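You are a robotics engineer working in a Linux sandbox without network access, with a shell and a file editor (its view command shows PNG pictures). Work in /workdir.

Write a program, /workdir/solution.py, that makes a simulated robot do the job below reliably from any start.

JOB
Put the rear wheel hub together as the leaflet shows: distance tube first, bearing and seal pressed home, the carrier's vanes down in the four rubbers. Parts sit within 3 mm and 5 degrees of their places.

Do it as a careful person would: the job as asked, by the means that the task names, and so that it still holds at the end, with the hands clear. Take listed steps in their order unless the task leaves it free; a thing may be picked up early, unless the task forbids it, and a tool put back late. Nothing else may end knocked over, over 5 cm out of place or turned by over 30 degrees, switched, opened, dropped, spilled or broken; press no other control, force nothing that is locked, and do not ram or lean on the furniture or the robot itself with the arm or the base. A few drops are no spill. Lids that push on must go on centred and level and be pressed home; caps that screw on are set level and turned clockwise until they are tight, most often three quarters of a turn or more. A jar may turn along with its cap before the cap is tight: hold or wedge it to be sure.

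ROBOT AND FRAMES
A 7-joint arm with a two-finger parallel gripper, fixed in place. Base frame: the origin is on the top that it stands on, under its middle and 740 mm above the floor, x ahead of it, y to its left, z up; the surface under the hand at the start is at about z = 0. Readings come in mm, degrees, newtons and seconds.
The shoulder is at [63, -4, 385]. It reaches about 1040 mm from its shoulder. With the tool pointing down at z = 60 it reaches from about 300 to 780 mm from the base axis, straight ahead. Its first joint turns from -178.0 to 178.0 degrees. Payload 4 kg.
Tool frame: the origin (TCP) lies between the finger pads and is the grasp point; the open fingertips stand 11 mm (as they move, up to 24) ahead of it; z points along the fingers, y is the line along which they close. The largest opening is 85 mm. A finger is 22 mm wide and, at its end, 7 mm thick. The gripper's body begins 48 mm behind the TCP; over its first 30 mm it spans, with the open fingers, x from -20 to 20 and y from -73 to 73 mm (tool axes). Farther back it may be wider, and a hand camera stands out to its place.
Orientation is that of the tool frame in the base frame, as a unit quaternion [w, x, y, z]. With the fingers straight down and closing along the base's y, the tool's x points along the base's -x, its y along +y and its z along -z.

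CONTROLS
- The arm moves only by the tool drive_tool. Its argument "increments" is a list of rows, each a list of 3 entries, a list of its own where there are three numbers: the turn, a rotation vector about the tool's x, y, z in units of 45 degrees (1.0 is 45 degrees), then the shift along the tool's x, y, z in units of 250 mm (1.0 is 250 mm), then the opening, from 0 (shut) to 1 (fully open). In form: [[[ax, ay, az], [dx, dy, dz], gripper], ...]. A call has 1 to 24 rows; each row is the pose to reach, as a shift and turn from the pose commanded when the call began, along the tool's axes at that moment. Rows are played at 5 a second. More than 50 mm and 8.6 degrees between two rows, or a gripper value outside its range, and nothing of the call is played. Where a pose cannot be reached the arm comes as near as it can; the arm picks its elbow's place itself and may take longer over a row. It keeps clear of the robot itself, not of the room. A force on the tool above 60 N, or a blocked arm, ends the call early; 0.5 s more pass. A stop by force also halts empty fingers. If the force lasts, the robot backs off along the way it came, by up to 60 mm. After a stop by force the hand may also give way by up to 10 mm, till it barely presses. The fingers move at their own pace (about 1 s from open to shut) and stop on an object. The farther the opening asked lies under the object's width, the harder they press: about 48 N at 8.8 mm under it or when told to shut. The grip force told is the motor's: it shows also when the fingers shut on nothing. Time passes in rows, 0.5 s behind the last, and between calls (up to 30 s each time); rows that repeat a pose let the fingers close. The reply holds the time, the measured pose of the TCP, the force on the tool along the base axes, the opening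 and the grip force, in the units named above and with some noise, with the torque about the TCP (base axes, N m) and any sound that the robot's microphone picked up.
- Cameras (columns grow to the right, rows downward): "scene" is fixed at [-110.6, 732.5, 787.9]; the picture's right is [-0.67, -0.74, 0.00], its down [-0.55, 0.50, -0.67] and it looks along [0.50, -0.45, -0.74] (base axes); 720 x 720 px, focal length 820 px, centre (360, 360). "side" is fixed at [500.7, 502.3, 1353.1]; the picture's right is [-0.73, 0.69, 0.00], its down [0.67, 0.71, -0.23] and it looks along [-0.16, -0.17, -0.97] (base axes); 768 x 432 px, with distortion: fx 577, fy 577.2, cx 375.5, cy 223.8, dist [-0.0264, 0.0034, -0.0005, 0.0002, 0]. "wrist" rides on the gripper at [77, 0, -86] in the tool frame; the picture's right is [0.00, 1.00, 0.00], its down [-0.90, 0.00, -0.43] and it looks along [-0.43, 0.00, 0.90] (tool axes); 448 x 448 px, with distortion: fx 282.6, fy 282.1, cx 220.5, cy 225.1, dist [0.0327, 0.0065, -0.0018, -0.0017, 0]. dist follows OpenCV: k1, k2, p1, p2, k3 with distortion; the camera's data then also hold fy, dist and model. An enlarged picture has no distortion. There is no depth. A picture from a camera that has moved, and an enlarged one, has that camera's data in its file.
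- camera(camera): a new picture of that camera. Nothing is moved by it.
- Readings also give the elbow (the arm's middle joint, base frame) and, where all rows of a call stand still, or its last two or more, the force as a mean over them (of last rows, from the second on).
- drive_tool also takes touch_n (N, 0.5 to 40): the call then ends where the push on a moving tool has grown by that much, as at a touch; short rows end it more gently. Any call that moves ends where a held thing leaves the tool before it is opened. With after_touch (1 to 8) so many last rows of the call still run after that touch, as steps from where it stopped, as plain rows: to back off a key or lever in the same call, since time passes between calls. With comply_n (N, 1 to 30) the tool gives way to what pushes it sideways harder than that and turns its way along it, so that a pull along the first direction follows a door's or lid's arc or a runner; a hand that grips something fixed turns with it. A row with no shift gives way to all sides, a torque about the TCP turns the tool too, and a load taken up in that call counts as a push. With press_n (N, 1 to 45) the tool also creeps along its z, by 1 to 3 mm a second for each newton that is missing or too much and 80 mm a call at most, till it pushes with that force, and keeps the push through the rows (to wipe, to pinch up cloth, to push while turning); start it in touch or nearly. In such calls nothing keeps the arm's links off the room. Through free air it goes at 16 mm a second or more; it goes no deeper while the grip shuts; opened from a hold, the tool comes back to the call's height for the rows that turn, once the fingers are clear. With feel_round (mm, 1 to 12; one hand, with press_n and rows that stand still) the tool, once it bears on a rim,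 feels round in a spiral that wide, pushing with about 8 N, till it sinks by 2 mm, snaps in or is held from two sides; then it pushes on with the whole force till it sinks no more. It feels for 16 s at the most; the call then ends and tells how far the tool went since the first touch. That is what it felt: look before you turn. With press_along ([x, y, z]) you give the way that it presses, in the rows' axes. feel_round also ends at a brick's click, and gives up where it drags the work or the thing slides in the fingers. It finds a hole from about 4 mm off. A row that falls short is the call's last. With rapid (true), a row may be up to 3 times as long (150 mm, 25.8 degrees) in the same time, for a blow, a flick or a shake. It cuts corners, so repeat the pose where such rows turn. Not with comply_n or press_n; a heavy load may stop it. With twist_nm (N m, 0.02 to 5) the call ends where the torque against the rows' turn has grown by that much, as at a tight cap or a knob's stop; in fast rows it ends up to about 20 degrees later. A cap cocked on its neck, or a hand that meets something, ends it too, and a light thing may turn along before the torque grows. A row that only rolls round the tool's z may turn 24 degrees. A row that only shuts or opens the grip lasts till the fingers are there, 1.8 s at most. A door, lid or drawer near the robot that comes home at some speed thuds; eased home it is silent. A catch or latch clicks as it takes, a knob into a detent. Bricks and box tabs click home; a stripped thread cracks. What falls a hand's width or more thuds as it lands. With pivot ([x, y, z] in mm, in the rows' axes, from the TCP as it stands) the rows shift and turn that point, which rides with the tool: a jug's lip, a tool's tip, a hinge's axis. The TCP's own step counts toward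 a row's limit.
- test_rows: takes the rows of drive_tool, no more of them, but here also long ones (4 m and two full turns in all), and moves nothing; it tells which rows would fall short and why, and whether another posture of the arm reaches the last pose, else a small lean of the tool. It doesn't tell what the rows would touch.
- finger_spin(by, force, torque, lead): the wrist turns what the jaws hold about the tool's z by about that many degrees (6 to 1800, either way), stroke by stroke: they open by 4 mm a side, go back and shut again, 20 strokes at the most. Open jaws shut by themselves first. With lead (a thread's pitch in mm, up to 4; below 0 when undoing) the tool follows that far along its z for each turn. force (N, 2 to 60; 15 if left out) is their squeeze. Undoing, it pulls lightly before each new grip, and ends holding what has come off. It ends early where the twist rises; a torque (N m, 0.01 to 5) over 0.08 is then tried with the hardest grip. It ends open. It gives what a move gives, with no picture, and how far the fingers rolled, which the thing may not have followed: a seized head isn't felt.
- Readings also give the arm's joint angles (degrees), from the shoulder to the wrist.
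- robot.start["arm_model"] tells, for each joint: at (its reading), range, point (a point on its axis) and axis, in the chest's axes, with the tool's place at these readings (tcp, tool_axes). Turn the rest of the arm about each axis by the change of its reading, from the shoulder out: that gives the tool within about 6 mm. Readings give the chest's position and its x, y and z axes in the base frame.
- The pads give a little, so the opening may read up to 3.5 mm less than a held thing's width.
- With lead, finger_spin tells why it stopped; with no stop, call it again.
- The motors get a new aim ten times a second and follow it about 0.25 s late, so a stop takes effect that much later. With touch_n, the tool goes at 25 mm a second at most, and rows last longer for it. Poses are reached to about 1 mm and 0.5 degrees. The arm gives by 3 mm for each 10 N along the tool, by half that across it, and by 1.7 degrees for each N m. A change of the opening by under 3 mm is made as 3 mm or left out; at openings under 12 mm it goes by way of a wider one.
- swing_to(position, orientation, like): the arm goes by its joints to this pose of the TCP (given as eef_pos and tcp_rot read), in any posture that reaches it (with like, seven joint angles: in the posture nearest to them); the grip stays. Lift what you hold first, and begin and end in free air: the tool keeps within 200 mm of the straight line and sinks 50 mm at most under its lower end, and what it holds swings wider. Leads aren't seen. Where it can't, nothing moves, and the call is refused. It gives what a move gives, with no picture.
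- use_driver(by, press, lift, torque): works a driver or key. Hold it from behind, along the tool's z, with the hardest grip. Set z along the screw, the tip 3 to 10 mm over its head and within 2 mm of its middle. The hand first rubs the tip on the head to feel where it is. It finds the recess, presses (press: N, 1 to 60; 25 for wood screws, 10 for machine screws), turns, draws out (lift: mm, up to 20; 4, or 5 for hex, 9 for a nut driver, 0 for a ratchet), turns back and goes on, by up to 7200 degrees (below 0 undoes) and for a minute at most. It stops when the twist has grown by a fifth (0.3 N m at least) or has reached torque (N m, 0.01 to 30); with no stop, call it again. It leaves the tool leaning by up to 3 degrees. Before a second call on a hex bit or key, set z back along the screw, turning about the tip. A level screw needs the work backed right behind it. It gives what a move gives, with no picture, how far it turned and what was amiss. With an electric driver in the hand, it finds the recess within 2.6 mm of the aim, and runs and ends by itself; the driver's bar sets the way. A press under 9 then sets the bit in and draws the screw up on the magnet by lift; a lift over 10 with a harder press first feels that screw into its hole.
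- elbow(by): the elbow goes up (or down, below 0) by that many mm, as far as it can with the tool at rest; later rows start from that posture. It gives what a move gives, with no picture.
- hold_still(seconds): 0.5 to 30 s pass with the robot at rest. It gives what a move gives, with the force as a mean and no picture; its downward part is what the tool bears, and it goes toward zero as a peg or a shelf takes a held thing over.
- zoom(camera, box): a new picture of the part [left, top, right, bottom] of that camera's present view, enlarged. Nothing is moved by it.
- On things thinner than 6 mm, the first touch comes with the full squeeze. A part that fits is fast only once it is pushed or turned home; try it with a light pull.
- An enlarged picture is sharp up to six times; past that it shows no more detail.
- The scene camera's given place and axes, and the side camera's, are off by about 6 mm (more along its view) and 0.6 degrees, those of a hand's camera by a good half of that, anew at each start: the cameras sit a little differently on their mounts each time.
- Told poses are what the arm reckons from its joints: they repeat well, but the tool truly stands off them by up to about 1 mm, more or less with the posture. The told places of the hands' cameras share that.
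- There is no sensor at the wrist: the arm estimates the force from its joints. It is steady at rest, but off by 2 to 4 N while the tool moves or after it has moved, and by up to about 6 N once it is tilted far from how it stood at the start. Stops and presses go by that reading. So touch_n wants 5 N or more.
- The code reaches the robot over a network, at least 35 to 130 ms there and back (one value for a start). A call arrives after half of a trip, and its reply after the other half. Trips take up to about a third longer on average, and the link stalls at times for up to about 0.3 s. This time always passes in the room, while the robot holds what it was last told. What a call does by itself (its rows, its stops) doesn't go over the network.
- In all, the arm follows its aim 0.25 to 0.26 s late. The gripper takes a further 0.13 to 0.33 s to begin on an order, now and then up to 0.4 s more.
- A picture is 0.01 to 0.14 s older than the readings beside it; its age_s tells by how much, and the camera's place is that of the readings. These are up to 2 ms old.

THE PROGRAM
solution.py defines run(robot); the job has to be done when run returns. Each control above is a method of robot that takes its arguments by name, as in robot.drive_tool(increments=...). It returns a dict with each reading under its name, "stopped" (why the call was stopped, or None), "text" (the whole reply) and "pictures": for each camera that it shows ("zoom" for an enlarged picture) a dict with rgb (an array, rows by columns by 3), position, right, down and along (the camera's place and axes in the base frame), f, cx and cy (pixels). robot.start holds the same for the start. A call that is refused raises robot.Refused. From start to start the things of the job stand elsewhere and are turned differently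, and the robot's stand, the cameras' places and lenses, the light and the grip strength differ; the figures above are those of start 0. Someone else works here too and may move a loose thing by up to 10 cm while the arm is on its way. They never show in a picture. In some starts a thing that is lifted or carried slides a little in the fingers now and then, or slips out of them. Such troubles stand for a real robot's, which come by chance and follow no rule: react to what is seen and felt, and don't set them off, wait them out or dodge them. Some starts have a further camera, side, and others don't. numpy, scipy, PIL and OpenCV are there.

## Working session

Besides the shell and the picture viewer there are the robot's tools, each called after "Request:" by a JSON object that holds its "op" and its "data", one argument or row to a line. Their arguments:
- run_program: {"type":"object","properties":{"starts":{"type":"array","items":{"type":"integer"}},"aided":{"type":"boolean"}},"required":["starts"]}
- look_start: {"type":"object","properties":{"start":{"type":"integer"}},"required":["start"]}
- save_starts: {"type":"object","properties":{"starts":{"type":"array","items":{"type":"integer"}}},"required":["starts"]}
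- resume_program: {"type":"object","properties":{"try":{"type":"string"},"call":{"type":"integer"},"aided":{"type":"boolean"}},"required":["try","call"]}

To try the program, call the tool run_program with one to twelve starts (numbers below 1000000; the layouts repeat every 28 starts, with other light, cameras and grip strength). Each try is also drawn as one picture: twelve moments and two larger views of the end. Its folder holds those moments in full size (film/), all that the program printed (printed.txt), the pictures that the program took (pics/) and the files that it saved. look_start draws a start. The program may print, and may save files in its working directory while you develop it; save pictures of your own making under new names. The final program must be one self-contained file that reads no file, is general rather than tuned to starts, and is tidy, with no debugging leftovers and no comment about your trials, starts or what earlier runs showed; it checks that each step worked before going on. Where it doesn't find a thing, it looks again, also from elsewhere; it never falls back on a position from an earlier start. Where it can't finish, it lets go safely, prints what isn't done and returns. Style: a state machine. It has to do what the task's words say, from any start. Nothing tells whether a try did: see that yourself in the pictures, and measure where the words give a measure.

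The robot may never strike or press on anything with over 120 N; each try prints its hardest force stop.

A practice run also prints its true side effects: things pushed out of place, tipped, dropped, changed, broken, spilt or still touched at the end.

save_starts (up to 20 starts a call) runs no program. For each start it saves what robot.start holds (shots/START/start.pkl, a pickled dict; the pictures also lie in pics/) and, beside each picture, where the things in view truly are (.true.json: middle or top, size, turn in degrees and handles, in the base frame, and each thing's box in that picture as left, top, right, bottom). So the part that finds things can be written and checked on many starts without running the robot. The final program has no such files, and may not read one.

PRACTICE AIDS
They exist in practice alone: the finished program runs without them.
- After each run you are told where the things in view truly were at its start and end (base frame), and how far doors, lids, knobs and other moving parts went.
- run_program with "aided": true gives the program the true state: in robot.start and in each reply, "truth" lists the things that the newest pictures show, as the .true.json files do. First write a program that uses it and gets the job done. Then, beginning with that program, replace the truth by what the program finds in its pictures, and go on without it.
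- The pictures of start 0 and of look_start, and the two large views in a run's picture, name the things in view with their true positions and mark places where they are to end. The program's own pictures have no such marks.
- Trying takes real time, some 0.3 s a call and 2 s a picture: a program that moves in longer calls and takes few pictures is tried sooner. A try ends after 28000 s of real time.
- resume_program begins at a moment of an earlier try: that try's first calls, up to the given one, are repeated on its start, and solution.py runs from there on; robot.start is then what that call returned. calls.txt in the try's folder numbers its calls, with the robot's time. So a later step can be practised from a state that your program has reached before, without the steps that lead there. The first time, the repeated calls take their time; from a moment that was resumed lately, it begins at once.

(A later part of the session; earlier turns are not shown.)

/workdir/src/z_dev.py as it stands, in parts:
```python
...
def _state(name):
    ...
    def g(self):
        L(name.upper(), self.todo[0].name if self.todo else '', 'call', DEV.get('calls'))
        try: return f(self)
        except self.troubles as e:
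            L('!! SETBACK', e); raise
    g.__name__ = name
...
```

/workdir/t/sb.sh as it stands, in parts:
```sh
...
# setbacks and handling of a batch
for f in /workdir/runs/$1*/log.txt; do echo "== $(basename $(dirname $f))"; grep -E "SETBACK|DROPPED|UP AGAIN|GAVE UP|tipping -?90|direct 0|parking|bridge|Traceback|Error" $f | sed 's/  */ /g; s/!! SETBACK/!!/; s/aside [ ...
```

Request:
{"op": "run_program", "data": {
  "starts": [5,6,12,13],
  "aided": true
}}

```text
start 5: the program ran to its end; ended at 1714 s after 1522 calls; force stops 0; side effects: hub tube on the floor; hub seal on the floor; picture: runs/023_start5/film.png
truly, at the start (base frame, mm): rear wheel hub middle [416.0, -252.0, 39.0], turned 10.0 degrees; long distance tube middle [507.0, -418.0, 28.0], turned -135.0 degrees; sprocket carrier middle [628.0, -259.0, 27.0], turned 70.0 degrees; gold axle collar middle [335.0, -386.0, 13.0], turned -41.0 degrees; black damper rubber middle [240.0, -214.0, 14.0], turned 67.0 degrees; black damper rubber middle [179.0, -391.0, 14.0], turned 86.0 degrees; black damper rubber middle [505.0, -106.0, 14.0], turned 98.0 degrees; black damper rubber middle [372.0, -92.0, 14.0], turned 165.0 degrees; wheel bearing middle [577.0, -398.0, 6.0], turned 40.0 degrees; brown dust seal middle [795.0, -399.0, 5.0], turned -123.0 degrees
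truly, at the end (base frame, mm): rear wheel hub middle [416.0, -252.0, 39.0], turned 10.0 degrees; long distance tube middle [734.0, -723.0, -730.0], turned 58.0 degrees; sprocket carrier middle [628.0, -259.0, 27.0], turned 70.0 degrees; gold axle collar middle [436.0, -339.0, 12.0], turned 43.0 degrees; black damper rubber middle [174.0, -97.0, 14.0], turned -26.0 degrees; black damper rubber middle [179.0, -391.0, 14.0], turned 86.0 degrees; black damper rubber middle [557.0, -43.0, 18.0], turned 87.0 degrees; black damper rubber middle [372.0, -92.0, 14.0], turned 165.0 degrees; wheel bearing middle [578.0, -396.0, 6.0], turned 38.0 degrees; brown dust seal middle [-804.0, -1416.0, -735.0], turned -15.0 degrees
Not done: sprocket carrier.
clock 1714 calls 1522 pics 1101 real 2281

start 6: the program ran to its end; ended at 1999 s after 1495 calls; force stops 0; side effects: hub damper2 on the floor; picture: runs/023_start6/film.png
truly, at the start (base frame, mm): rear wheel hub middle [452.0, 167.0, 39.0], turned 35.0 degrees; long distance tube middle [643.0, 165.0, 28.0], turned -109.0 degrees; sprocket carrier middle [612.0, 392.0, 27.0], turned -42.0 degrees; gold axle collar middle [295.0, -172.0, 13.0], turned 97.0 degrees; black damper rubber middle [310.0, 48.0, 14.0], turned -157.0 degrees; black damper rubber middle [427.0, -104.0, 14.0], turned -172.0 degrees; black damper rubber middle [468.0, -38.0, 14.0], turned 43.0 degrees; black damper rubber middle [343.0, -124.0, 14.0], turned 43.0 degrees; wheel bearing middle [630.0, 236.0, 6.0], turned -16.0 degrees; brown dust seal middle [601.0, 128.0, 5.0], turned 135.0 degrees; leaflet middle [235.0, 303.0, 133.0], turned 57.0 degrees
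truly, at the end (base frame, mm): 
Not done: sprocket carrier.
clock 1998 calls 1495 pics 938 real 2398

start 12: the program ran to its end; ended at 1476 s after 1098 calls; force stops 0; side effects: hub damper3 on the floor; hub seal on the floor; picture: runs/023_start12/film.png
truly, at the start (base frame, mm): rear wheel hub middle [251.0, 407.0, 39.0], turned 19.0 degrees; long distance tube middle [412.0, 611.0, 28.0], turned -58.0 degrees; sprocket carrier middle [199.0, 700.0, 27.0], turned -105.0 degrees; gold axle collar middle [247.0, 137.0, 13.0], turned 37.0 degrees; black damper rubber middle [114.0, 387.0, 14.0], turned 6.0 degrees; black damper rubber middle [280.0, 228.0, 14.0], turned 67.0 degrees; black damper rubber middle [383.0, 194.0, 14.0], turned -13.0 degrees; black damper rubber middle [391.0, 349.0, 14.0], turned -7.0 degrees; wheel bearing middle [345.0, 582.0, 6.0], turned -178.0 degrees; brown dust seal middle [351.0, 648.0, 5.0], turned 179.0 degrees
truly, at the end (base frame, mm): rear wheel hub middle [251.0, 407.0, 39.0], turned 19.0 degrees; long distance tube middle [452.0, 533.0, 28.0], turned 47.0 degrees; sprocket carrier middle [199.0, 700.0, 27.0], turned -105.0 degrees; gold axle collar middle [119.0, 69.0, 12.0], turned 144.0 degrees; black damper rubber middle [264.0, 369.0, 72.0], turned -70.0 degrees; black damper rubber middle [280.0, 228.0, 14.0], turned 67.0 degrees; black damper rubber middle [383.0, 194.0, 14.0], turned -13.0 degrees; black damper rubber middle [824.0, 719.0, -726.0], turned -142.0 degrees; wheel bearing middle [345.0, 582.0, 6.0], turned -178.0 degrees; brown dust seal middle [-200.0, 924.0, -735.0], turned -87.0 degrees
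Not done: sprocket carrier.
clock 1476 calls 1097 pics 751 real 1954

start 13: the program ran to its end; ended at 1044 s after 804 calls; force stops 0; side effects: hub damper2 on the floor; picture: runs/023_start13/film.png
truly, at the start (base frame, mm): rear wheel hub middle [456.0, -236.0, 39.0], turned 156.0 degrees; long distance tube middle [676.0, -399.0, 28.0], turned 28.0 degrees; sprocket carrier middle [670.0, -229.0, 27.0], turned 166.0 degrees; gold axle collar middle [191.0, -124.0, 13.0], turned 108.0 degrees; black damper rubber middle [112.0, -227.0, 14.0], turned -125.0 degrees; black damper rubber middle [209.0, -256.0, 14.0], turned 77.0 degrees; black damper rubber middle [297.0, -286.0, 14.0], turned 7.0 degrees; black damper rubber middle [290.0, -116.0, 14.0], turned -106.0 degrees; wheel bearing middle [342.0, -383.0, 6.0], turned -139.0 degrees; brown dust seal middle [514.0, -412.0, 5.0], turned 180.0 degrees
truly, at the end (base frame, mm): 
most recent call last):
  File "solution.py", line 1819, in run
    try: Job(Spy(robot)).run()
         ~~~~~~~~~~~~~~~~~~~^^
  File "solution.py", line 1400, in run
    state = state()
  File "solution.py", line 1788, in plan_grasp
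    L('   UP AGAIN', self.part.name, _truth(self.part, self.place)); return next_part(self)
                                                                            ~~~~~~~~~^^^^^^
  File "solution.py", line 1785, in next_part
    return self.find_part if self.part is not CARRIER else self.withdraw
                             ^^^^^^^^^
  File "solution.py", line 1394, in part
    return self.todo[0]
           ~~~~~~~~~^^^
IndexError: list index out of range

clock 1043 calls 804 pics 458 real 1192
```

```bash
cd /workdir; for f in runs/023*/log.txt; do echo "== $(basename $(dirname $f))"; grep -E "SETBACK|DROPPED|UP AGAIN|tipping -?90|direct 0|parking|bridge|Traceback|Error" $f | sed 's/  */ /g; s/!! SETBACK/!!/; s/aside [-0-9]* //; s/ direct 0//; s/the .* is nowhere to be seen/nowhere/; s/ t[0-9.]* gaps/ gaps/' | cut -c1-120 | awk '/nowhere/{if(p)next;p=1;print;next}{p=0;print}' | head -42; done
```

```text
== 023_start12
 70.2 DROPPED tube
 97.6 grasp yaw -60 pitch 37 tipping -90 w 20 gaps 69 92 solid 108
 101.3 parking [451.5 532.5 27.5] up [ 0. -0. 1.] of 131 strain 0.0 gaps 23 99 solid 21
 148.5 UP AGAIN distance tube err [ 0.9 1.3 -0.5] yaw 47.0 tilt 0
 181.9 DROPPED collar
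 215.6 grasp yaw -120 pitch -53 tipping 90 w 25 gaps 47 36 solid -36
 223.6 parking [476.5 432.6 12.5] up [-0. 0. -1.] of 109 strain 0.2 gaps 19 23 solid 12
 237.4 !! the arm fell short of a pose
 263.3 grasp yaw -120 pitch -53 tipping 90 w 25 gaps 45 34 solid -36
 272.6 parking [476.6 232.6 12.5] up [ 0. 0. -1.] of 118 strain 0.1 gaps 17 36 solid 74
 286.7 !! the arm fell short of a pose
 312.7 grasp yaw -120 pitch -53 tipping 90 w 25 gaps 45 34 solid -35
 321.9 parking [476.7 232.5 12.5] up [ 0. 0. -1.] of 117 strain 0.1 gaps 17 36 solid 74
 336.0 !! the arm fell short of a pose
 361.9 grasp yaw -120 pitch -53 tipping 90 w 25 gaps 45 34 solid -36
 371.2 parking [476.6 232.7 12.5] up [ 0. 0. -1.] of 118 strain 0.1 gaps 17 36 solid 74
 385.3 !! the arm fell short of a pose
 422.4 DROPPED rubber
 537.9 !! nowhere
 933.1 DROPPED seal
1032.8 !! nowhere
1475.5 UP AGAIN bearing err [ 1.6 -0.4 0. ] yaw -178.0 tilt 0
== 023_start13
 77.0 DROPPED tube
 119.0 grasp yaw -30 pitch 0 tipping 0 w 20 gaps 41 25 solid 73
 123.3 parking [ 630.1 -412.1 10. ] up [ 0.8 -0.6 0. ] of 135 strain 0.4 gaps 77 60 solid 112
 172.3 grasp yaw -40 pitch -53 tipping 90 w 20 gaps 44 45 solid 10
 176.8 parking [ 255.4 -387.4 27.5] up [ 0. -0. -1.] of 137 strain 0.0 gaps 23 30 solid 109
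 224.1 UP AGAIN distance tube err [-1.5 -0.5 -0.5] yaw 14.0 tilt 0
 258.8 DROPPED collar
 279.9 UP AGAIN collar err [-1.3 -0.8 -0.5] yaw 180.0 tilt 0
 312.6 DROPPED rubber
 344.5 bridge [-0.9 -0.4 0. ] [(1089, 2.77), (1166, 4.49)]
 350.5 grasp yaw 205 pitch 37 tipping -90 w 73 gaps 21 97 solid 57
 353.9 parking [ 430.2 -436.7 14. ] up [-0. 0. 1.] of 66 strain 0.0 gaps 38 99 solid 16
 418.2 bridge [0. 0. 1.] [(775, 2.94), (857, 4.45)]
 418.2 UP AGAIN rubber err [-1. -0.8 -0. ] yaw -60.0 tilt 0
 449.3 DROPPED seal
 473.9 UP AGAIN dust seal err [-1.2 -1. -0.5] yaw 106.0 tilt 0
 506.2 DROPPED rubber
 622.4 !! nowhere
 993.2 DROPPED bearing
 999.7 !! the arm fell short of a pose
1005.8 !! the arm fell short of a pose
1011.8 !! the arm fell short of a pose
1018.1 !! the arm fell short of a pose
1021.4 !! the arm fell short of a pose
1027.5 !! the arm fell short of a pose
1043.0 UP AGAIN sprocket carrier 
1043.0 Traceback (most recent call last):
 L(' UP AGAIN', self.part.name, _truth(self.part, self.place)); return next_part(self)
IndexError: list index out of range
== 023_start5
 79.5 DROPPED tube
 193.3 !! nowhere
 599.6 DROPPED collar
 626.8 grasp yaw -50 pitch 37 tipping -90 w 25 gaps 40 74 solid -0
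 630.0 parking [ 466.1 -451.6 12.5] up [-0. 0. 1.] of 139 strain 0.0 gaps 91 64 solid 15
 635.6 !! the arm fell short of a pose
 648.4 grasp yaw -50 pitch 37 tipping -90 w 25 gaps 37 73 solid 0
 651.5 parking [ 466. -451.5 12.5] up [-0. 0. 1.] of 139 strain 0.0 gaps 93 66 solid 15
 657.5 !! the arm fell short of a pose
 670.8 grasp yaw -50 pitch 37 tipping -90 w 25 gaps 36 74 solid 0
 674.0 parking [ 465.9 -451.7 12.5] up [-0. 0. 1.] of 139 strain 0.0 gaps 96 66 solid 15
 679.6 !! the arm fell short of a pose
 692.6 grasp yaw -50 pitch 37 tipping -90 w 25 gaps 40 73 solid 0
 695.8 parking [ 465.9 -451.5 12.5] up [-0. 0. 1.] of 139 strain 0.0 gaps 92 66 solid 15
 701.4 !! the arm fell short of a pose
 735.5 DROPPED rubber
 837.6 !! nowhere
1131.3 grasp yaw 330 pitch -22 tipping 0 w 21 gaps 96 29 solid 197
1135.5 parking [ 491.1 -426.8 4.5] up [-0. -0. 1.] of 114 strain 0.2 gaps 43 90 solid 30
1210.5 DROPPED seal
1300.7 !! nowhere
1635.8 DROPPED rubber
1664.8 bridge [0. 0. 1.] [(1253, 2.89), (1367, 3.64)]
1664.8 UP AGAIN rubber err [-0.4 0.8 0. ] yaw -26.0 tilt 180
1713.8 UP AGAIN bearing err [-0.8 -0.1 0. ] yaw 38.0 tilt 0
== 023_start6
 11.1 !! the hub is not where it was
 82.4 DROPPED tube
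 126.5 grasp yaw 10 pitch 0 tipping 0 w 20 gaps 44 99 solid 68
 130.0 parking [523.2 37.5 10. ] up [-1. -0. 0.] of 114 strain 0.0 gaps 34 84 solid 65
 175.7 grasp yaw 360 pitch 37 tipping -90 w 20 gaps 49 93 solid 68
 180.6 parking [598.5 112.3 27.5] up [-0. -0. -1.] of 117 strain 1.0 gaps 57 61 solid 14
 216.1 !! something is in the way on the bench
 228.0 !! something is in the way on the bench
 262.8 grasp yaw 360 pitch 37 tipping -90 w 20 gaps 49 99 solid 68
 268.4 parking [598.6 112. 27.5] up [-0. -0. -1.] of 117 strain 1.0 gaps 57 99 solid 14
 306.0 !! something is in the way on the bench
 359.6 DROPPED collar
 397.8 grasp yaw -20 pitch 37 tipping -90 w 25 gaps 28 23 solid 77
 403.0 parking [648.3 162.2 12.5] up [-0. -0. 1.] of 105 strain 3.1 gaps 21 17 solid 39
 457.7 UP AGAIN collar err [ 0.1 0.1 -0.5] yaw -150.0 tilt 0
 489.3 DROPPED rubber
 603.6 !! nowhere
 966.1 DROPPED seal
 971.9 !! the arm fell short of a pose
 977.6 !! the arm fell short of a pose
 983.1 !! the arm fell short of a pose
1006.4 UP AGAIN dust seal 
1037.4 DROPPED rubber
1199.8 !! nowhere
1714.8 DROPPED bearing
1829.0 !! nowhere
1998.3 UP AGAIN bearing 
```

```bash
cd /workdir && ls src t && wc -l src/* && cat build.sh && cat src/a1* src/a2*
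```

```text
src:
a1_base.py
a2_arm.py
a3_parts.py
a4_view.py
a5_fit.py
a6_find.py
a7_plan.py
a8_bench.py
a9_job.py
z_dev.py

t:
a.png
b.png
c.png
cal7.pkl
chk.py
core.py
crop.py
d1.py
d2.py
d3.py
d4.py
d5.py
ds.py
e8.npy
e8b.npy
ed.py
ls.py
ls2.py
m1.py
m2.py
m3.py
m4.py
m5.py
m6.py
m7.py
m8.py
m9.py
rub.pkl
rv.py
sb.sh
slides.py
x.py
   98 src/a1_base.py
  241 src/a2_arm.py
  155 src/a3_parts.py
  111 src/a4_view.py
  141 src/a5_fit.py
  153 src/a6_find.py
  210 src/a7_plan.py
  253 src/a8_bench.py
  294 src/a9_job.py
  165 src/z_dev.py
 1821 total
#!/bin/sh
cd /workdir
cat src/a[1-9]*.py > solution.py
if [ "$1" = dev ]; then echo "$2" >> solution.py; cat src/z_dev.py >> solution.py; fi
python3 -m py_compile solution.py && wc -l solution.py
"""Puts the rear wheel hub together: tube, bearing, rubbers, carrier, seal, collar.

Lengths are in mm, angles in degrees, forces in N. A pose is a 4 x 4 matrix in
the base frame. A part's own frame lies in the middle of its top face, z up.
"""
import functools
import itertools
from dataclasses import dataclass, replace

import cv2
import numpy as np
from scipy.spatial.transform import Rotation


class Setback(Exception):
    """A step did not go as planned; the state machine recovers from it."""


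# ---------------------------------------------------------------- poses

def pose_of(position, rotation=np.eye(3)):
    pose = np.eye(4)
    pose[:3, :3], pose[:3, 3] = rotation, position
    return pose


def rotation_of(vector):
    return Rotation.from_rotvec(vector, degrees=True).as_matrix()


def vector_of(rotation):
    return Rotation.from_matrix(rotation).as_rotvec(degrees=True)


def twist(six):
    """The pose of a shift (first three numbers) and a rotation vector."""
    return pose_of(six[:3], rotation_of(six[3:]))


def upright(position, yaw=0.0):
    return pose_of(position, rotation_of([0, 0, yaw]))


def inverse(pose):
    return pose_of(-pose[:3, :3].T @ pose[:3, 3], pose[:3, :3].T)


def apply(pose, points):
    return np.asarray(points, float) @ pose[:3, :3].T + pose[:3, 3]


def shifted(pose, shift):
    return pose_of(pose[:3, 3] + shift, pose[:3, :3])


def raised(pose, by):
    return shifted(pose, [0, 0, by])


def wrap(angle):
    return (angle + 180) % 360 - 180


def heading(vector):
    return np.degrees(np.arctan2(vector[1], vector[0]))


def unit(angle):
    return np.array([np.cos(np.radians(angle)), np.sin(np.radians(angle)), 0 * angle]).T


def apart(pose, other):
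    """The level distance between two poses."""
    return np.linalg.norm(pose[:2, 3] - other[:2, 3])


def lean_of(pose):
    """How far the pose's z axis is off the vertical."""
    return np.degrees(np.arccos(min(abs(pose[2, 2]), 1.0)))


def pointing_down(yaw, pitch=0.0):
    """The tool's rotation with the camera out at heading yaw; pitch lowers the camera."""
    return rotation_of([0, 0, yaw]) @ np.diag([1.0, -1.0, -1.0]) @ rotation_of([0, -pitch, 0])


def tilt_and_yaw(pose):
    """Splits a tool's rotation into a tilt about a level axis and a yaw."""
    axis = np.cross([0, 0, -1.0], pose[:3, 2])
    size = np.linalg.norm(axis)
    tilt = axis / max(size, 1e-12) * np.degrees(np.arctan2(size, -pose[2, 2]))
    return tilt, heading(rotation_of(-tilt) @ pose[:3, 0])


def box_corners(*sides):
    return np.array(list(itertools.product(*sides)), float)


# ---------------------------------------------------------------- arm and hand

SHOULDER = np.array([60.0, 0.0, 384.8])
UPPER_ARM, FOREARM, WRIST_TO_TCP = 420.8, 314.3, 309.5
WRIST_REACH = (272.0, 722.0)
WRIST_OFF_AXIS = 260.0  # any nearer, and the elbow leans back over the base
LEFTMOST = 98.0         # beyond this azimuth the arm meets the pole on its base plate
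GIVE = 0.45             # mm that the arm gives for each N along the tool
WIDEST = 85.0
FINGER_HALF_WIDTH, FINGER_THICKNESS = 11.0, 7.0
SAFE_HEIGHT = 300.0     # with the TCP this high, the fingers clear the leaflet
CARRY_HEIGHT = 205.0    # with the TCP this high, the hand's body and camera clear it


def fingertip(opening):
    """How far the fingertips stand ahead of the TCP."""
    return 23.6 - 12.6 * (max(opening - 10, 0) / 75) ** 2


def finger_boxes(opening):
    """The fingers and their links, as x, y and z ranges in the tool frame."""
    tip, inner = fingertip(opening), opening / 2
    layers = [(FINGER_HALF_WIDTH, FINGER_THICKNESS, (tip - 10, tip)),
              (FINGER_HALF_WIDTH, 14, (tip - 37, tip - 10)), (16, 30, (-50, tip - 37))]
    return [((-half, half), (side * inner, side * (inner + thick)), span)
            for side in (-1, 1) for half, thick, span in layers]


def finger_corners(opening):
    return np.concatenate([box_corners(*box) for box in finger_boxes(opening)])


@functools.lru_cache
def hand_points(opening):
    """Points that fill the hand, its camera and the wrist."""
    span = max(62, opening / 2 + 30)
    boxes = finger_boxes(opening) + [
        ((-20, 20), (-span, span), (-80, -48)), ((-38, 38), (-42, 42), (-310, -80)),
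        ((62, 105), (-24, 24), (-125, -75)), ((-62, -38), (-24, 24), (-150, -90)),
        ((38, 80), (-47, 47), (-175, -145))]
    return np.concatenate([
        box_corners(*(np.linspace(a, b, int(abs(b - a) / 19) + 2) for a, b in box))
        for box in boxes])


def wrist_of(pose):
    return pose[:3, 3] - WRIST_TO_TCP * pose[:3, 2] - SHOULDER


def posture(pose):
    """The joint angles for a tool pose with the elbow up, or None if out of reach."""
    wrist = wrist_of(pose)
    reach = np.linalg.norm(wrist)
    azimuth = heading(wrist)
    if (not WRIST_REACH[0] <= reach <= WRIST_REACH[1] or np.hypot(*wrist[:2]) < WRIST_OFF_AXIS
            or not -LEFTMOST - 30 < azimuth < LEFTMOST):
        return None
    shoulder = np.degrees(np.arccos(wrist[2] / reach) - np.arccos(
        (reach ** 2 + UPPER_ARM ** 2 - FOREARM ** 2) / (2 * reach * UPPER_ARM)))
    elbow = np.degrees(np.arccos(
        (reach ** 2 - UPPER_ARM ** 2 - FOREARM ** 2) / (2 * UPPER_ARM * FOREARM)))
    forearm = rotation_of([0, 0, azimuth]) @ rotation_of([0, shoulder + elbow, 0])
    hand = forearm.T @ pose[:3, :3]
    swivel = (heading(hand[:, 2]) + 90) % 180 - 90
    hand = rotation_of([0, 0, -swivel]) @ hand
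    bend = np.degrees(np.arctan2(hand[0, 2], hand[2, 2]))
    roll = np.degrees(np.arctan2(hand[1, 0], -hand[1, 1]))
    return np.array([azimuth, shoulder, 0, elbow, -swivel, bend, roll])


class Arm:
    """Straight, guarded moves in the base frame."""

    def __init__(self, robot):
        self.robot = robot
        self.heard = ""
        self.load = None        # the width of what the fingers should be holding
        self.read(robot.start)
        self.aim = self.pose
        self.opening = min(self.width, WIDEST)

    def read(self, reply):
        w, x, y, z = reply["tcp_rot"]
        self.pose = pose_of(reply["eef_pos"], Rotation.from_quat([x, y, z, w]).as_matrix())
        self.joints = np.array(reply["joint angles"])
        self.elbow = np.array(reply["elbow"])
        self.width, self.squeeze = reply["grip_width"], reply["grip_force"]
        self.push = reply["ft_force"][2]
        self.stopped = reply.get("stopped") or ""
        self.heard += reply.get("text", "").partition("heard:")[2]

    @property
    def flipped(self):
        """Whether the wrist has turned over, which shifts the last joint by half a turn."""
        return abs(self.joints[4]) > 90

    @property
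    def holding(self):
        return self.load is not None and abs(self.width - self.load) < 4 and self.squeeze > 1.5

    def check_hold(self):
        if self.load is not None and not self.holding:
            raise Setback("it is not in the fingers")

    def roll_for(self, pose):
        """The last joint's angle at a pose, or None if the arm cannot take the pose."""
        joints = posture(pose)
        return None if joints is None else wrap(joints[6] + 180 * self.flipped)

    def strain(self, *poses):
        """How awkward the worst of these poses is: 0 is easy, infinite is impossible."""
        worst = 0
        for pose in poses:
            joints, wrist = posture(pose), wrist_of(pose)
            if joints is None or abs(joints[5]) > 110:
                return np.inf
            swivel, bend, roll = abs(joints[4]), joints[5], abs(wrap(joints[6] + 180 * self.flipped))
            excesses = (roll / 110, (roll - 140) / 8, (swivel - (65 if bend > 0 else 20)) / 8,
                        (325 - np.hypot(*wrist[:2])) / 35, (np.linalg.norm(wrist) - 680) / 40)
            worst = max(worst, sum(max(excess, 0) ** 2 for excess in excesses))
        return worst

    def drive(self, path, **options):
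        """Plays poses as rows; tells whether all of them were played."""
        for first in range(0, len(path), 24):
            chunk = path[first:first + 24]
            steps = [inverse(self.aim) @ pose for pose in chunk]
            rows = [[(vector_of(step[:3, :3]) / 45).tolist(), (step[:3, 3] / 250).tolist(),
                     self.opening / WIDEST] for step in steps]
            self.read(self.robot.drive_tool(increments=rows, **options))
            self.aim = chunk[-1]
            miss = inverse(self.aim) @ self.pose
            off = np.linalg.norm(miss[:3, 3]) > 4 or np.linalg.norm(vector_of(miss[:3, :3])) > 3
            if self.stopped or (off and not options):
                self.aim = self.pose
                return False
        return True

    def path_to(self, goal, step):
        """A straight path, turning the way that keeps the last joint within its range."""
        (tilt, yaw), (end_tilt, end_yaw) = tilt_and_yaw(self.aim), tilt_and_yaw(goal)
        turn = wrap(end_yaw - yaw)
        roll, end_roll = self.roll_for(self.aim), self.roll_for(goal)
        if abs(turn) > 10 and end_roll is not None:
            roll = self.joints[6] + (0 if roll is None else wrap(roll - self.joints[6]))
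            likely = end_roll - roll + wrap(heading(wrist_of(goal)) - heading(wrist_of(self.aim)))
            turn = likely + wrap(turn - likely)
        shift = goal[:3, 3] - self.aim[:3, 3]
        count = int(max(np.linalg.norm(shift) / step,
                        (abs(turn) + np.linalg.norm(end_tilt - tilt)) / 8)) + 1
        path = [pose_of(self.aim[:3, 3] + part * shift,
                        rotation_of(tilt + part * (end_tilt - tilt))
                        @ pointing_down(yaw + part * turn))
                for part in np.linspace(0, 1, count + 1)[1:]]
        nearest = min(320, *(np.hypot(*wrist_of(pose)[:2]) for pose in (self.aim, goal)))
        path = [self.within_reach(pose, nearest) for pose in path[:-1]] + [goal]
        for index in range(200):    # where the path bends round the base, its steps grow
            pair = [self.aim, *path][index:index + 2]
            while len(pair) == 2 and apart(*pair) > 38 and len(path) < 200:
                halfway = pose_of((pair[0] + pair[1])[:3, 3] / 2, pair[1][:3, :3])
                pair[1] = self.within_reach(halfway, nearest)
                path.insert(index, pair[1])
        return path + [goal]

    @staticmethod
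    def within_reach(pose, nearest=WRIST_OFF_AXIS):
        """Moves a waypoint level, so that the wrist is neither too near nor too far."""
        wrist = wrist_of(pose)
        level = np.linalg.norm(wrist[:2])
        near, far = (np.sqrt(max(reach ** 2 - wrist[2] ** 2, nearest ** 2))
                     for reach in WRIST_REACH)
        return shifted(pose, unit(heading(wrist)) * (np.clip(level, near, far) - level))

    def move(self, goal, step=35):
        """Goes to a pose through free air."""
        for _ in range(4):
            arrived = self.drive(self.path_to(goal, step))
            self.check_hold()
            if arrived:
                return
            if self.stopped and "left the tool" not in self.stopped:
                raise Setback(f"a move was {self.stopped}")
        raise Setback("the arm fell short of a pose")

    def rise(self, height):
        if self.pose[2, 3] < height - 2:
            self.move(self.within_reach(raised(self.aim, height - self.aim[2, 3])), step=20)

    def travel(self, goal, height=SAFE_HEIGHT):
        """Goes up to a height, across and down to a pose."""
        self.rise(height)
        if goal[2, 3] < height - 2:
            self.move(self.within_reach(raised(goal, height - goal[2, 3])))
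            self.elbow_up()
        self.move(goal)
        self.elbow_up()

    def settle(self, goal):
        """Goes to a nearby pose and trims out what the joints leave over."""
        self.move(goal, step=15)
        for _ in range(3):
            shift = goal[:3, 3] - self.pose[:3, 3]
            turn = vector_of(goal[:3, :3] @ self.pose[:3, :3].T)
            if np.linalg.norm(shift[:2]) < 0.45 and np.abs(turn).max() < 0.4:
                break
            self.drive([pose_of(self.aim[:3, 3] + 0.6 * shift,
                                rotation_of(0.6 * turn) @ self.aim[:3, :3])] * 2)

    def lower(self, height, touch=8, step=4):
        """Lowers the TCP to a height or to a touch; returns what is left of the way."""
        goal = raised(self.aim, height - self.pose[2, 3])
        self.drive(self.path_to(goal, step), touch_n=touch)
        self.check_hold()
        return self.pose[2, 3] - height

    def lift(self, by, step=15):
        self.move(raised(self.aim, by + self.pose[2, 3] - self.aim[2, 3]), step)

    def grip(self, opening):
        self.opening = float(np.clip(opening, 0, WIDEST))
        for _ in range(2):
            if self.drive([self.aim] * 3):
                break

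    def press(self, force):
        """Pushes straight down with a force; returns the height that the TCP comes to."""
        down = self.aim[:3, :3].T @ [0, 0, -1.0]
        steady = min(force, 45)
        self.drive([self.aim] * 10, press_n=steady, press_along=down.tolist())
        self.aim = raised(self.pose, -GIVE * steady)
        if force > steady:
            self.drive([raised(self.aim, -GIVE * (force - steady))] * 4)
            self.aim = raised(self.pose, -GIVE * force)
        return self.pose[2, 3]

    def elbow_up(self):
        """Brings the elbow back over the arm if it has wandered to a side."""
        if abs((self.elbow - SHOULDER) @ unit(heading(wrist_of(self.pose)) + 90)) > 45:
            self.read(self.robot.elbow(by=300))
```

```bash
cd /workdir && cat src/a3* src/a4* src/a5*
```

```text
# ---------------------------------------------------------------- the parts

@dataclass(frozen=True)
class Part:
    name: str
    height: float
    radius: float
    colour: str
    rings: tuple = ()       # its round edges, as (radius, z)
    face: tuple = (0, 0)    # the radii between which the colour shows from above
    home: float = 0.0       # the height of its top in the finished hub
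    entry: float = 0.0      # the height of the rim that its foot goes through
    width: float = 0.0      # the gripper's opening on it
    depth: float = 0.0      # how far below its top the fingertips take it
    most_pitch: float = 0.0  # the tool's steepest pitch with which it can be put in
    push: float = 8.0       # the force up to which it is lowered in the fingers
    press_opening: float = 0.0
    press_forces: tuple = (10,)
    snaps: bool = False
    tips: tuple = ()        # the turns about its y axis in which it can lie when fallen

    @property
    def sided(self):
        return 180 in self.tips


HUB = Part("hub", 78, 73, "grey", face=(57, 66), home=78,
           rings=((19.7, 0), (28.97, 0), (57.35, 0), (61.7, 0),
                  (18.7, -1), (29.95, -1), (56.35, -1), (62.55, -1)))
TUBE = Part("distance tube", 55, 10, "grey", face=(6.6, 9.2),
            rings=((6.4, 0), (9.25, 0), (10.1, -0.9)),
            home=69.5, entry=78, width=20, depth=9, most_pitch=50, tips=(90,))
BEARING = Part("bearing", 12, 18.5, "grey", face=(15.7, 18),
               rings=((6.45, 0), (8.85, 0), (15.6, 0), (17.9, 0)),
               home=82, entry=78, width=36.7, depth=7, most_pitch=10,
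               press_opening=24, press_forces=(30, 45, 54), snaps=True, tips=(90,))
RUBBER = Part("rubber", 28, 38, "black",
              home=86, entry=78, width=25.3, depth=11, most_pitch=10,
              push=24, press_forces=(28, 42), tips=(90, 180, 270))
CARRIER = Part("sprocket carrier", 54, 73, "grey", face=(19, 64),
               rings=((18.65, 0), (23.55, 0), (17.6, -1), (34.9, -20)),
               home=120, entry=86, width=48, depth=13, most_pitch=28,
               push=14, press_opening=34, press_forces=(25, 42))
SEAL = Part("dust seal", 9, 17.5, "red", face=(13, 17.2),
            rings=((13.7, 0), (14.9, 0), (15.8, 0), (17.5, -1), (12.45, -1)),
            home=124.3, entry=120, width=9.9, depth=5.5, most_pitch=0,
            press_opening=22, press_forces=(30, 45, 54), snaps=True, tips=(90, 180))
COLLAR = Part("collar", 25, 12.4, "gold", face=(6.8, 11.8),
              rings=((6.45, 0), (11.5, 0), (12.3, -0.9)),
              home=135.3, entry=124.3, width=24.8, depth=9, most_pitch=50,
              push=12, press_forces=(15, 30), tips=(90,))
CAPPED_HUB = replace(CARRIER, name="hub with its carrier", height=CARRIER.home)
LEAFLET_ORDER = (TUBE, BEARING, RUBBER, RUBBER, RUBBER, RUBBER, CARRIER, SEAL, COLLAR)

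POCKET_RADIUS = 40.2        # from the hub's axis to a seated rubber's origin
RUBBER_WAIST = 2.0          # from a rubber's origin out to the middle of the grip
RUBBER_LENGTH = 73.0
RUBBER_SQUASH = 0.955       # its width in the grip, as a share of its free width
LOBE_SIDE = [(-8.7, 4.9), (15.4, 4.9), (13.3, 16.2), (8.5, 27.1), (1.4, 37), (-15.4, 20.3)]
LOBE_END = [(-7.8, 6), (14.1, 5.6), (12.1, 15.9), (7.65, 26.4), (1.6, 35), (-13.5, 19.8)]
LOBE = np.array([(x, y, z) for polygon, z in (
    (LOBE_END, -28), (LOBE_SIDE, -25.8), (LOBE_SIDE, -2.2), (LOBE_END, 0)) for x, y in polygon])
RUBBER_BODIES = (LOBE, LOBE * [1, -1, 1], box_corners((-6.3, 11.9), (-6, 6), (-28, -24.7)))

TUBE_SHEEN = box_corners((-9, -3), (-7, 7), (-54.5, -0.5))   # the rest of a lying tube mirrors the bench

# An outline is an array of points on a part's edges, each with a second point just beside it.


def ring_outline(radius, z, middle=(0, 0)):
    angles = np.linspace(0, 360, int(30 + 1.2 * radius), endpoint=False)
    return radius * np.stack([unit(angles), unit(angles + 1)], axis=1) + [*middle, z]


def line_outline(start, end):
    parts = np.linspace(0.12, 0.88, int(np.linalg.norm(np.subtract(end, start)) / 1.6) + 2)
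    return start + (parts[:, None, None] + [[0], [0.01]]) * np.subtract(end, start)


def fourfold(outline, first=0.0):
    return np.concatenate([apply(upright([0, 0, 0], first + 90 * k), outline) for k in range(4)])


RIBS = fourfold(np.concatenate([line_outline([31, y, z], [56, y, z]) for y, z in (
    (1.6, 0), (-1.6, 0), (2.5, -0.9), (-2.5, -0.9))]), 45)
HEXAGON = [46, 0, -16.6] + 6.25 * unit(np.arange(30.0, 391, 60))
NUTS = fourfold(np.concatenate([ring_outline(3.95, -15.6, (46, 0)),
                                *map(line_outline, HEXAGON, HEXAGON[1:])]))


def hulls_of(view, bodies, pose):
    return [cv2.convexHull(view.project(apply(pose, body)).astype(np.float32)) for body in bodies]


def rings_of(part):
    return np.concatenate([ring_outline(*ring) for ring in part.rings])


def outline_of(part, view, pose):
    """The edges to look for: a standing round part's rings, or else the silhouette."""
    if part.rings and stands(pose):
        return rings_of(part)
    bodies = bodies_of(part)
    hulls, kept = hulls_of(view, bodies, pose), []
    for body, own in zip(bodies[:2], hulls):
        pixels = view.project(apply(pose, body)).astype(np.float32)
        corners = body[cv2.convexHull(pixels, returnPoints=False).ravel()]
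        edge = np.concatenate([line_outline(a, b) for a, b in zip(corners, np.roll(corners, 1, 0))])
        kept += [pair for pair, pixel in zip(edge, view.project(apply(pose, edge[:, 0])))
                 if all(cv2.pointPolygonTest(hull, pixel.tolist(), True) < -1
                        for hull in hulls if hull is not own)]
    return np.array(kept)


def flank_of(part, view, pose):
    """The two sides of a plain cylinder and the near arc of its foot."""
    towards = heading(apply(inverse(pose), view.eye[:3, 3]))
    foot = ring_outline(part.radius - 0.3, 0.4 - part.height)
    sides = [line_outline(rim - [0, 0, 1], rim - [0, 0, part.height])
             for rim in part.radius * unit(towards + np.array([-84.0, 84.0]))]
    return np.concatenate([foot[foot[:, 0] @ unit(towards) > 0.2 * part.radius], *sides])


def bodies_of(part):
    """Convex point sets that make up a part."""
    if part is RUBBER:
        return RUBBER_BODIES
    layers = [(part.radius, 0, -part.height)]
    if part is HUB:
        layers = [(63, 8, -29), (part.radius, -27, -part.height)]
    elif part.rings == CARRIER.rings:
        layers = [(25, 0, -20), (part.radius, -20, -part.height)]
    circle = unit(np.arange(0, 360, 15))
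    return [np.concatenate([radius * circle + [0, 0, z] for z in ends]) for radius, *ends in layers]


def stands(pose):
    return pose[2, 2] > 0.5


def middle_of(part, pose):
    return apply(pose, [0, 0, -part.height / 2])


def to_rest(part, pose, place):
    """The shift that sets a part down on the bench with its middle over a place."""
    lowest = apply(pose, np.concatenate(bodies_of(part)))[:, 2].min()
    return np.array([*(place - middle_of(part, pose))[:2], -lowest])


def tips_needed(part, pose):
    """The quarter turns that it takes to stand a part the right way up."""
    return round(1 - (pose[2, 2] if part.sided else abs(pose[2, 2])))


# ---------------------------------------------------------------- pictures

def blurred(image, sigma):
    return cv2.GaussianBlur(image, (0, 0), sigma)


def sample(image, pixels, blend=cv2.INTER_LINEAR):
    """The image's values at an array of pixel positions with two leading axes."""
    pixels = np.clip(pixels, -99, 9999).astype(np.float32)
    return cv2.remap(image, pixels[..., 0], pixels[..., 1], blend)


def slopes(logs, sigma):
    """Steps in brightness and in warmth, along the columns and along the rows."""
    smooth = blurred(np.dstack([logs.mean(axis=2), logs[..., 2] - logs[..., 0]]), sigma)
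    return [2.5 * sigma * np.gradient(smooth, axis=axis) for axis in (1, 0)]


def edge_field(logs, sigma):
    """Per pixel the doubled direction of its edge, of length 0 (none) to 1 (clear)."""
    across, down = slopes(logs, sigma)
    xx, yy, xy = ((a * b).sum(axis=2) for a, b in ((across, across), (down, down), (across, down)))
    return np.dstack([xx - yy, 2 * xy]) / (xx + yy + 0.13 ** 2)[..., None]


class View:
    """A picture without distortion, and where it was taken from."""

    def __init__(self, picture, eye, tool=None):
        self.rgb, self.eye, self.tool = picture["rgb"], eye, tool
        self.focal = picture["f"]
        self.centre = np.array([picture["cx"], picture["cy"]]) - 0.5
        self.logs = np.log(self.rgb.astype(np.float32) + 6)
        self.clear = np.zeros(self.rgb.shape[:2], np.float32)
        self.clear[3:-3, 3:-3] = 1

    def pixels_of(self, local):
        return self.centre + self.focal * local[..., :2] / np.maximum(local[..., 2:], 1)

    def project(self, points):
        return self.pixels_of(apply(inverse(self.eye), points))

    def point_at(self, pixel, height):
        ray = self.eye[:3, :3] @ np.append((pixel - self.centre) / self.focal, 1)
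        return self.eye[:3, 3] + ray * (height - self.eye[2, 3]) / ray[2]

    def scale_at(self, point):
        """Pixels per mm at a point."""
        return self.focal / max(apply(inverse(self.eye), point)[2], 1)

    def hide(self, points):
        """Marks what a convex body covers as not to be looked at."""
        pixels = np.clip(self.project(points), -2e4, 2e4).astype(np.int32)
        cv2.fillConvexPoly(self.clear, cv2.convexHull(pixels), 0)

    def hide_part(self, part, pose):
        for body in bodies_of(part):
            self.hide(apply(pose, body))

    def sees(self, points):
        return sample(self.clear, self.project(points).reshape(1, -1, 2))[0] > 0.9


class Eyes:
    """Takes views with the scene camera and with the wrist camera."""

    def __init__(self, robot, arm):
        self.robot, self.arm = robot, arm
        self.whole = {name: robot.camera(camera=name)["pictures"][name]
                      for name in ("scene", "wrist")}
        self.told_mount = inverse(arm.pose) @ self.told_eye(self.whole["wrist"])
        self.mount = self.told_mount
        self.scene_shift = np.zeros(3)

    @staticmethod
    def told_eye(picture):
        axes = np.array([picture[key] for key in ("right", "down", "along")], float)
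        return pose_of(picture["position"], Rotation.from_matrix(axes.T).as_matrix())

    def zoom(self, camera, eye, point, size):
        """A picture of so many mm round a point. With no size, the point is given in
        shares of the whole picture, and the picture covers a good quarter of that."""
        whole = View(self.whole[camera], eye)
        limit = np.array(whole.rgb.shape[1::-1])
        half, middle = limit.min() / 2 - 0.01, limit / 2
        if size is not None:
            half = np.clip(whole.scale_at(point) * size / 2, half / 6, half)
            middle = whole.project(point)
        elif point is not None:
            half, middle = 0.58 * half, limit * point
        middle = np.clip(middle, half, limit - half)
        box = [*(middle - half).tolist(), *(middle + half).tolist()]
        return self.robot.zoom(camera=camera, box=box)["pictures"]["zoom"]

    def scene(self, point=None, size=None):
        picture = self.zoom("scene", self.told_eye(self.whole["scene"]), point, size)
        view = View(picture, shifted(self.told_eye(picture), self.scene_shift))
        view.hide(apply(self.arm.pose, hand_points(self.arm.width)))
        return view

    def wrist(self, point=None, size=None):
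        picture = self.zoom("wrist", self.arm.pose @ self.mount, point, size)
        # The camera's axes are told with more digits than the tool's quaternion.
        tool = pose_of(self.arm.pose[:3, 3],
                       (self.told_eye(picture) @ inverse(self.told_mount))[:3, :3])
        view = View(picture, tool @ self.mount, tool)
        for box in finger_boxes(self.arm.width):
            view.hide(apply(tool, box_corners(*box)))
        return view


# ---------------------------------------------------------------- fitting outlines to pictures

def nudged(pose, axes, six):
    """The pose after a shift and a turn about its origin, both given in some axes."""
    return pose_of(pose[:3, 3] + axes @ six[:3], rotation_of(axes @ six[3:]) @ pose[:3, :3])


def search(view, outline, pose, spans, step, axes=np.eye(3)):
    """Tries a grid of nudges (spans: three shifts, three turns); gives the best pose and its score.

    The score is the share of the outline that lies along clear edges of the picture.
    """
    lever = np.linalg.norm(outline[:, 0], axis=1).mean()
    steps = [step] * 3 + [np.degrees(step / lever)] * 3
    grid = box_corners(*(np.arange(-round(span / size), round(span / size) + 1) * size
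                         for span, size in zip(spans, steps)))
    field = edge_field(view.logs, max(0.6 * step * view.scale_at(pose[:3, 3]), 0.8))
    field *= view.clear[..., None]
    to_eye = inverse(view.eye)
    rotations = to_eye[:3, :3] @ rotation_of(grid[:, 3:] @ axes.T) @ pose[:3, :3]
    origins = apply(to_eye, pose[:3, 3] + grid[:, :3] @ axes.T)
    local = outline.reshape(-1, 3).astype(np.float32) @ rotations.transpose(0, 2, 1).astype(
        np.float32) + origins[:, None].astype(np.float32)
    pixels = view.pixels_of(local)
    across, down = np.moveaxis(pixels[:, 1::2] - pixels[:, ::2], -1, 0)
    found = sample(field, pixels[:, ::2])
    agreement = (found[..., 0] * (down ** 2 - across ** 2) - found[..., 1] * 2 * across * down) / (
        across ** 2 + down ** 2 + 1e-12)
    best = agreement.sum(axis=1).argmax()
    pose = nudged(pose, axes, grid[best])
    seen = max(view.sees(apply(pose, outline[:, 0])).sum(), 0.3 * len(outline))
    return pose, agreement[best].sum() / seen


def match(view, outline, pose):
    """Finds the picture's edges right beside an outline: points, pixels and normals per mm."""
    scale = view.scale_at(pose[:3, 3])
    pixels, beside = np.moveaxis(view.project(apply(pose, outline)), 1, 0)
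    normals = (beside - pixels) @ [[0, 1], [-1, 0]]
    normals /= np.linalg.norm(normals, axis=1, keepdims=True) + 1e-9
    offsets = np.linspace(-1, 1, 25) * max(0.5 * scale, 1.3)
    probes = pixels[:, None] + normals[:, None] * offsets[:, None]
    across, down = (sample(slope, probes, cv2.INTER_CUBIC)
                    for slope in slopes(view.logs, max(0.13 * scale, 0.7)))
    strength = np.linalg.norm(across * normals[:, None, :1] + down * normals[:, None, 1:], axis=2)
    peak = strength.argmax(axis=1)
    good = ((peak > 0) & (peak < len(offsets) - 1) & (strength.max(axis=1) > 0.07)
            & (sample(view.clear, probes).min(axis=1) > 0.9))
    return outline[good, 0], (pixels + normals * offsets[peak, None])[good], normals[good] / scale


def solve(views, matches, to_eyes, spreads):
    """Robust least squares for the numbers that lay matched points on their edges.

    to_eyes(numbers) gives the part's pose in each camera; spreads tell how far each
    number is expected to be from zero (0: it is fixed).
    """
    def misses(numbers):
        return np.concatenate([
            ((view.pixels_of(apply(to_eye, points)) - pixels) * normals).sum(axis=1)
            for view, (points, pixels, normals), to_eye in zip(views, matches, to_eyes(numbers))])

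    spreads = np.array(spreads, float)
    basis = np.diag(spreads)[spreads > 0]
    values = np.zeros(len(basis))
    for noise in (3, 1, 0.4, 0.2, 0.12, 0.12):
        miss = misses(values @ basis)
        slope = np.stack([misses(values @ basis + 1e-3 * row) - miss for row in basis], 1) / 1e-3
        trust = 25 * len(views) / max(len(miss), 25) / (0.12 ** 2 * (1 + (miss / noise) ** 2))
        values -= np.linalg.solve(slope.T @ (trust[:, None] * slope) + np.eye(len(basis)),
                                  slope.T @ (trust * miss) + values)
    return values @ basis


def refine(view, outline, pose, spreads, axes=np.eye(3)):
    """Polishes a pose that is already within half a millimetre; gives it and its score."""
    to_eye, start = inverse(view.eye), pose
    for _ in range(2):
        six = solve([view], [match(view, outline, pose)],
                    lambda six: [to_eye @ nudged(start, axes, six)], spreads)
        pose = nudged(start, axes, six)
    return search(view, outline, pose, [0] * 6, 0.25)


def fit_standing(view, part, pose, slack):
    """The pose and score of a part that rests level within slack mm of a guess."""
    turns = part is RUBBER or lean_of(pose) > 45
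    step = max(slack / 7, 0.3)
    pose, _ = search(view, outline_of(part, view, pose), pose,
                     [slack, slack, 0, 0, 0, turns * min(3 * slack, 18)], step)
    while step > 0.3:
        slack, step = 1.6 * step, max(step / 3, 0.3)
        pose, _ = search(view, outline_of(part, view, pose), pose,
                         [slack, slack, 0, 0, 0, turns * 2.5 * slack], step)
    return refine(view, outline_of(part, view, pose), pose, [2, 2, 0, 0, 0, turns * 3])


def fit_turn(view, marks, pose):
    """The turn about its axis of a part with marks at every quarter turn, and its score."""
    pose, _ = search(view, marks, pose, [0, 0, 0, 0, 0, 46], 0.9)
    return search(view, marks, pose, [0, 0, 0, 0, 0, 1.5], 0.15)


def fit_held(view, part, pose):
    """The pose and score of a held part, which may have slid or swivelled between the pads."""
    def outline_at(pose):
        outline = outline_of(part, view, pose)
        if part is RUBBER:
            return outline * [RUBBER_SQUASH, 1, 1]
        return np.concatenate([outline, NUTS if part is CARRIER else flank_of(part, view, pose)])

    axes, turn = view.tool[:3, :3], 2 * (part in (RUBBER, CARRIER))
    steady, _ = search(view, outline_at(pose), pose, [0.8, 0.8, 0, 0, 0, turn], 0.4, axes)
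    steady, steady_score = refine(view, outline_at(steady), steady, [2, 2, 0, 0, 0, turn], axes)
    slid, _ = search(view, outline_at(pose), pose, [9, 0, 9, 0, 25, 0], 1.1, axes)
    slid, _ = search(view, outline_at(slid), slid, [2, 0.8, 2.8, 0, 4, 0], 0.4, axes)
    slid, slid_score = refine(view, outline_at(slid), slid, [2, 2, 2, 0.5, 3, turn], axes)
    return (slid, slid_score) if slid_score > steady_score + 0.12 else (steady, steady_score)


def fit_hub_freely(view, hub):
    """The hub's pose and score in a view whose camera is not yet calibrated."""
    outline, axes = rings_of(HUB), view.eye[:3, :3]
    hub, _ = search(view, outline[:len(outline) // 2:2], hub, [10, 10, 12, 0, 0, 0], 1.5, axes)
    hub, _ = search(view, outline, hub, [1.5, 1.5, 4, 0, 0, 0], 0.4, axes)
    return refine(view, outline, hub, [2, 2, 4, 0.3, 0.3, 0], axes)


def calibrate(views, hubs, told_mount):
    """The wrist camera's true mount, from the hub's pose as fitted in each view."""
    matches = [match(view, rings_of(HUB), hub) for view, hub in zip(views, hubs)]
    middle = np.median([hub[:3, 3] for hub in hubs], axis=0) * [1, 1, 0] + [0, 0, HUB.height]

    def to_eyes(numbers):
        return [inverse(view.tool @ told_mount @ twist(numbers[:6]))
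                @ pose_of(middle + numbers[6:], hub[:3, :3]) for view, hub in zip(views, hubs)]

    numbers = solve(views, matches, to_eyes, [5, 5, 8, 0.5, 0.5, 0.4, 10, 10, 0.02])
    return told_mount @ twist(numbers[:6]), middle + numbers[6:]
```

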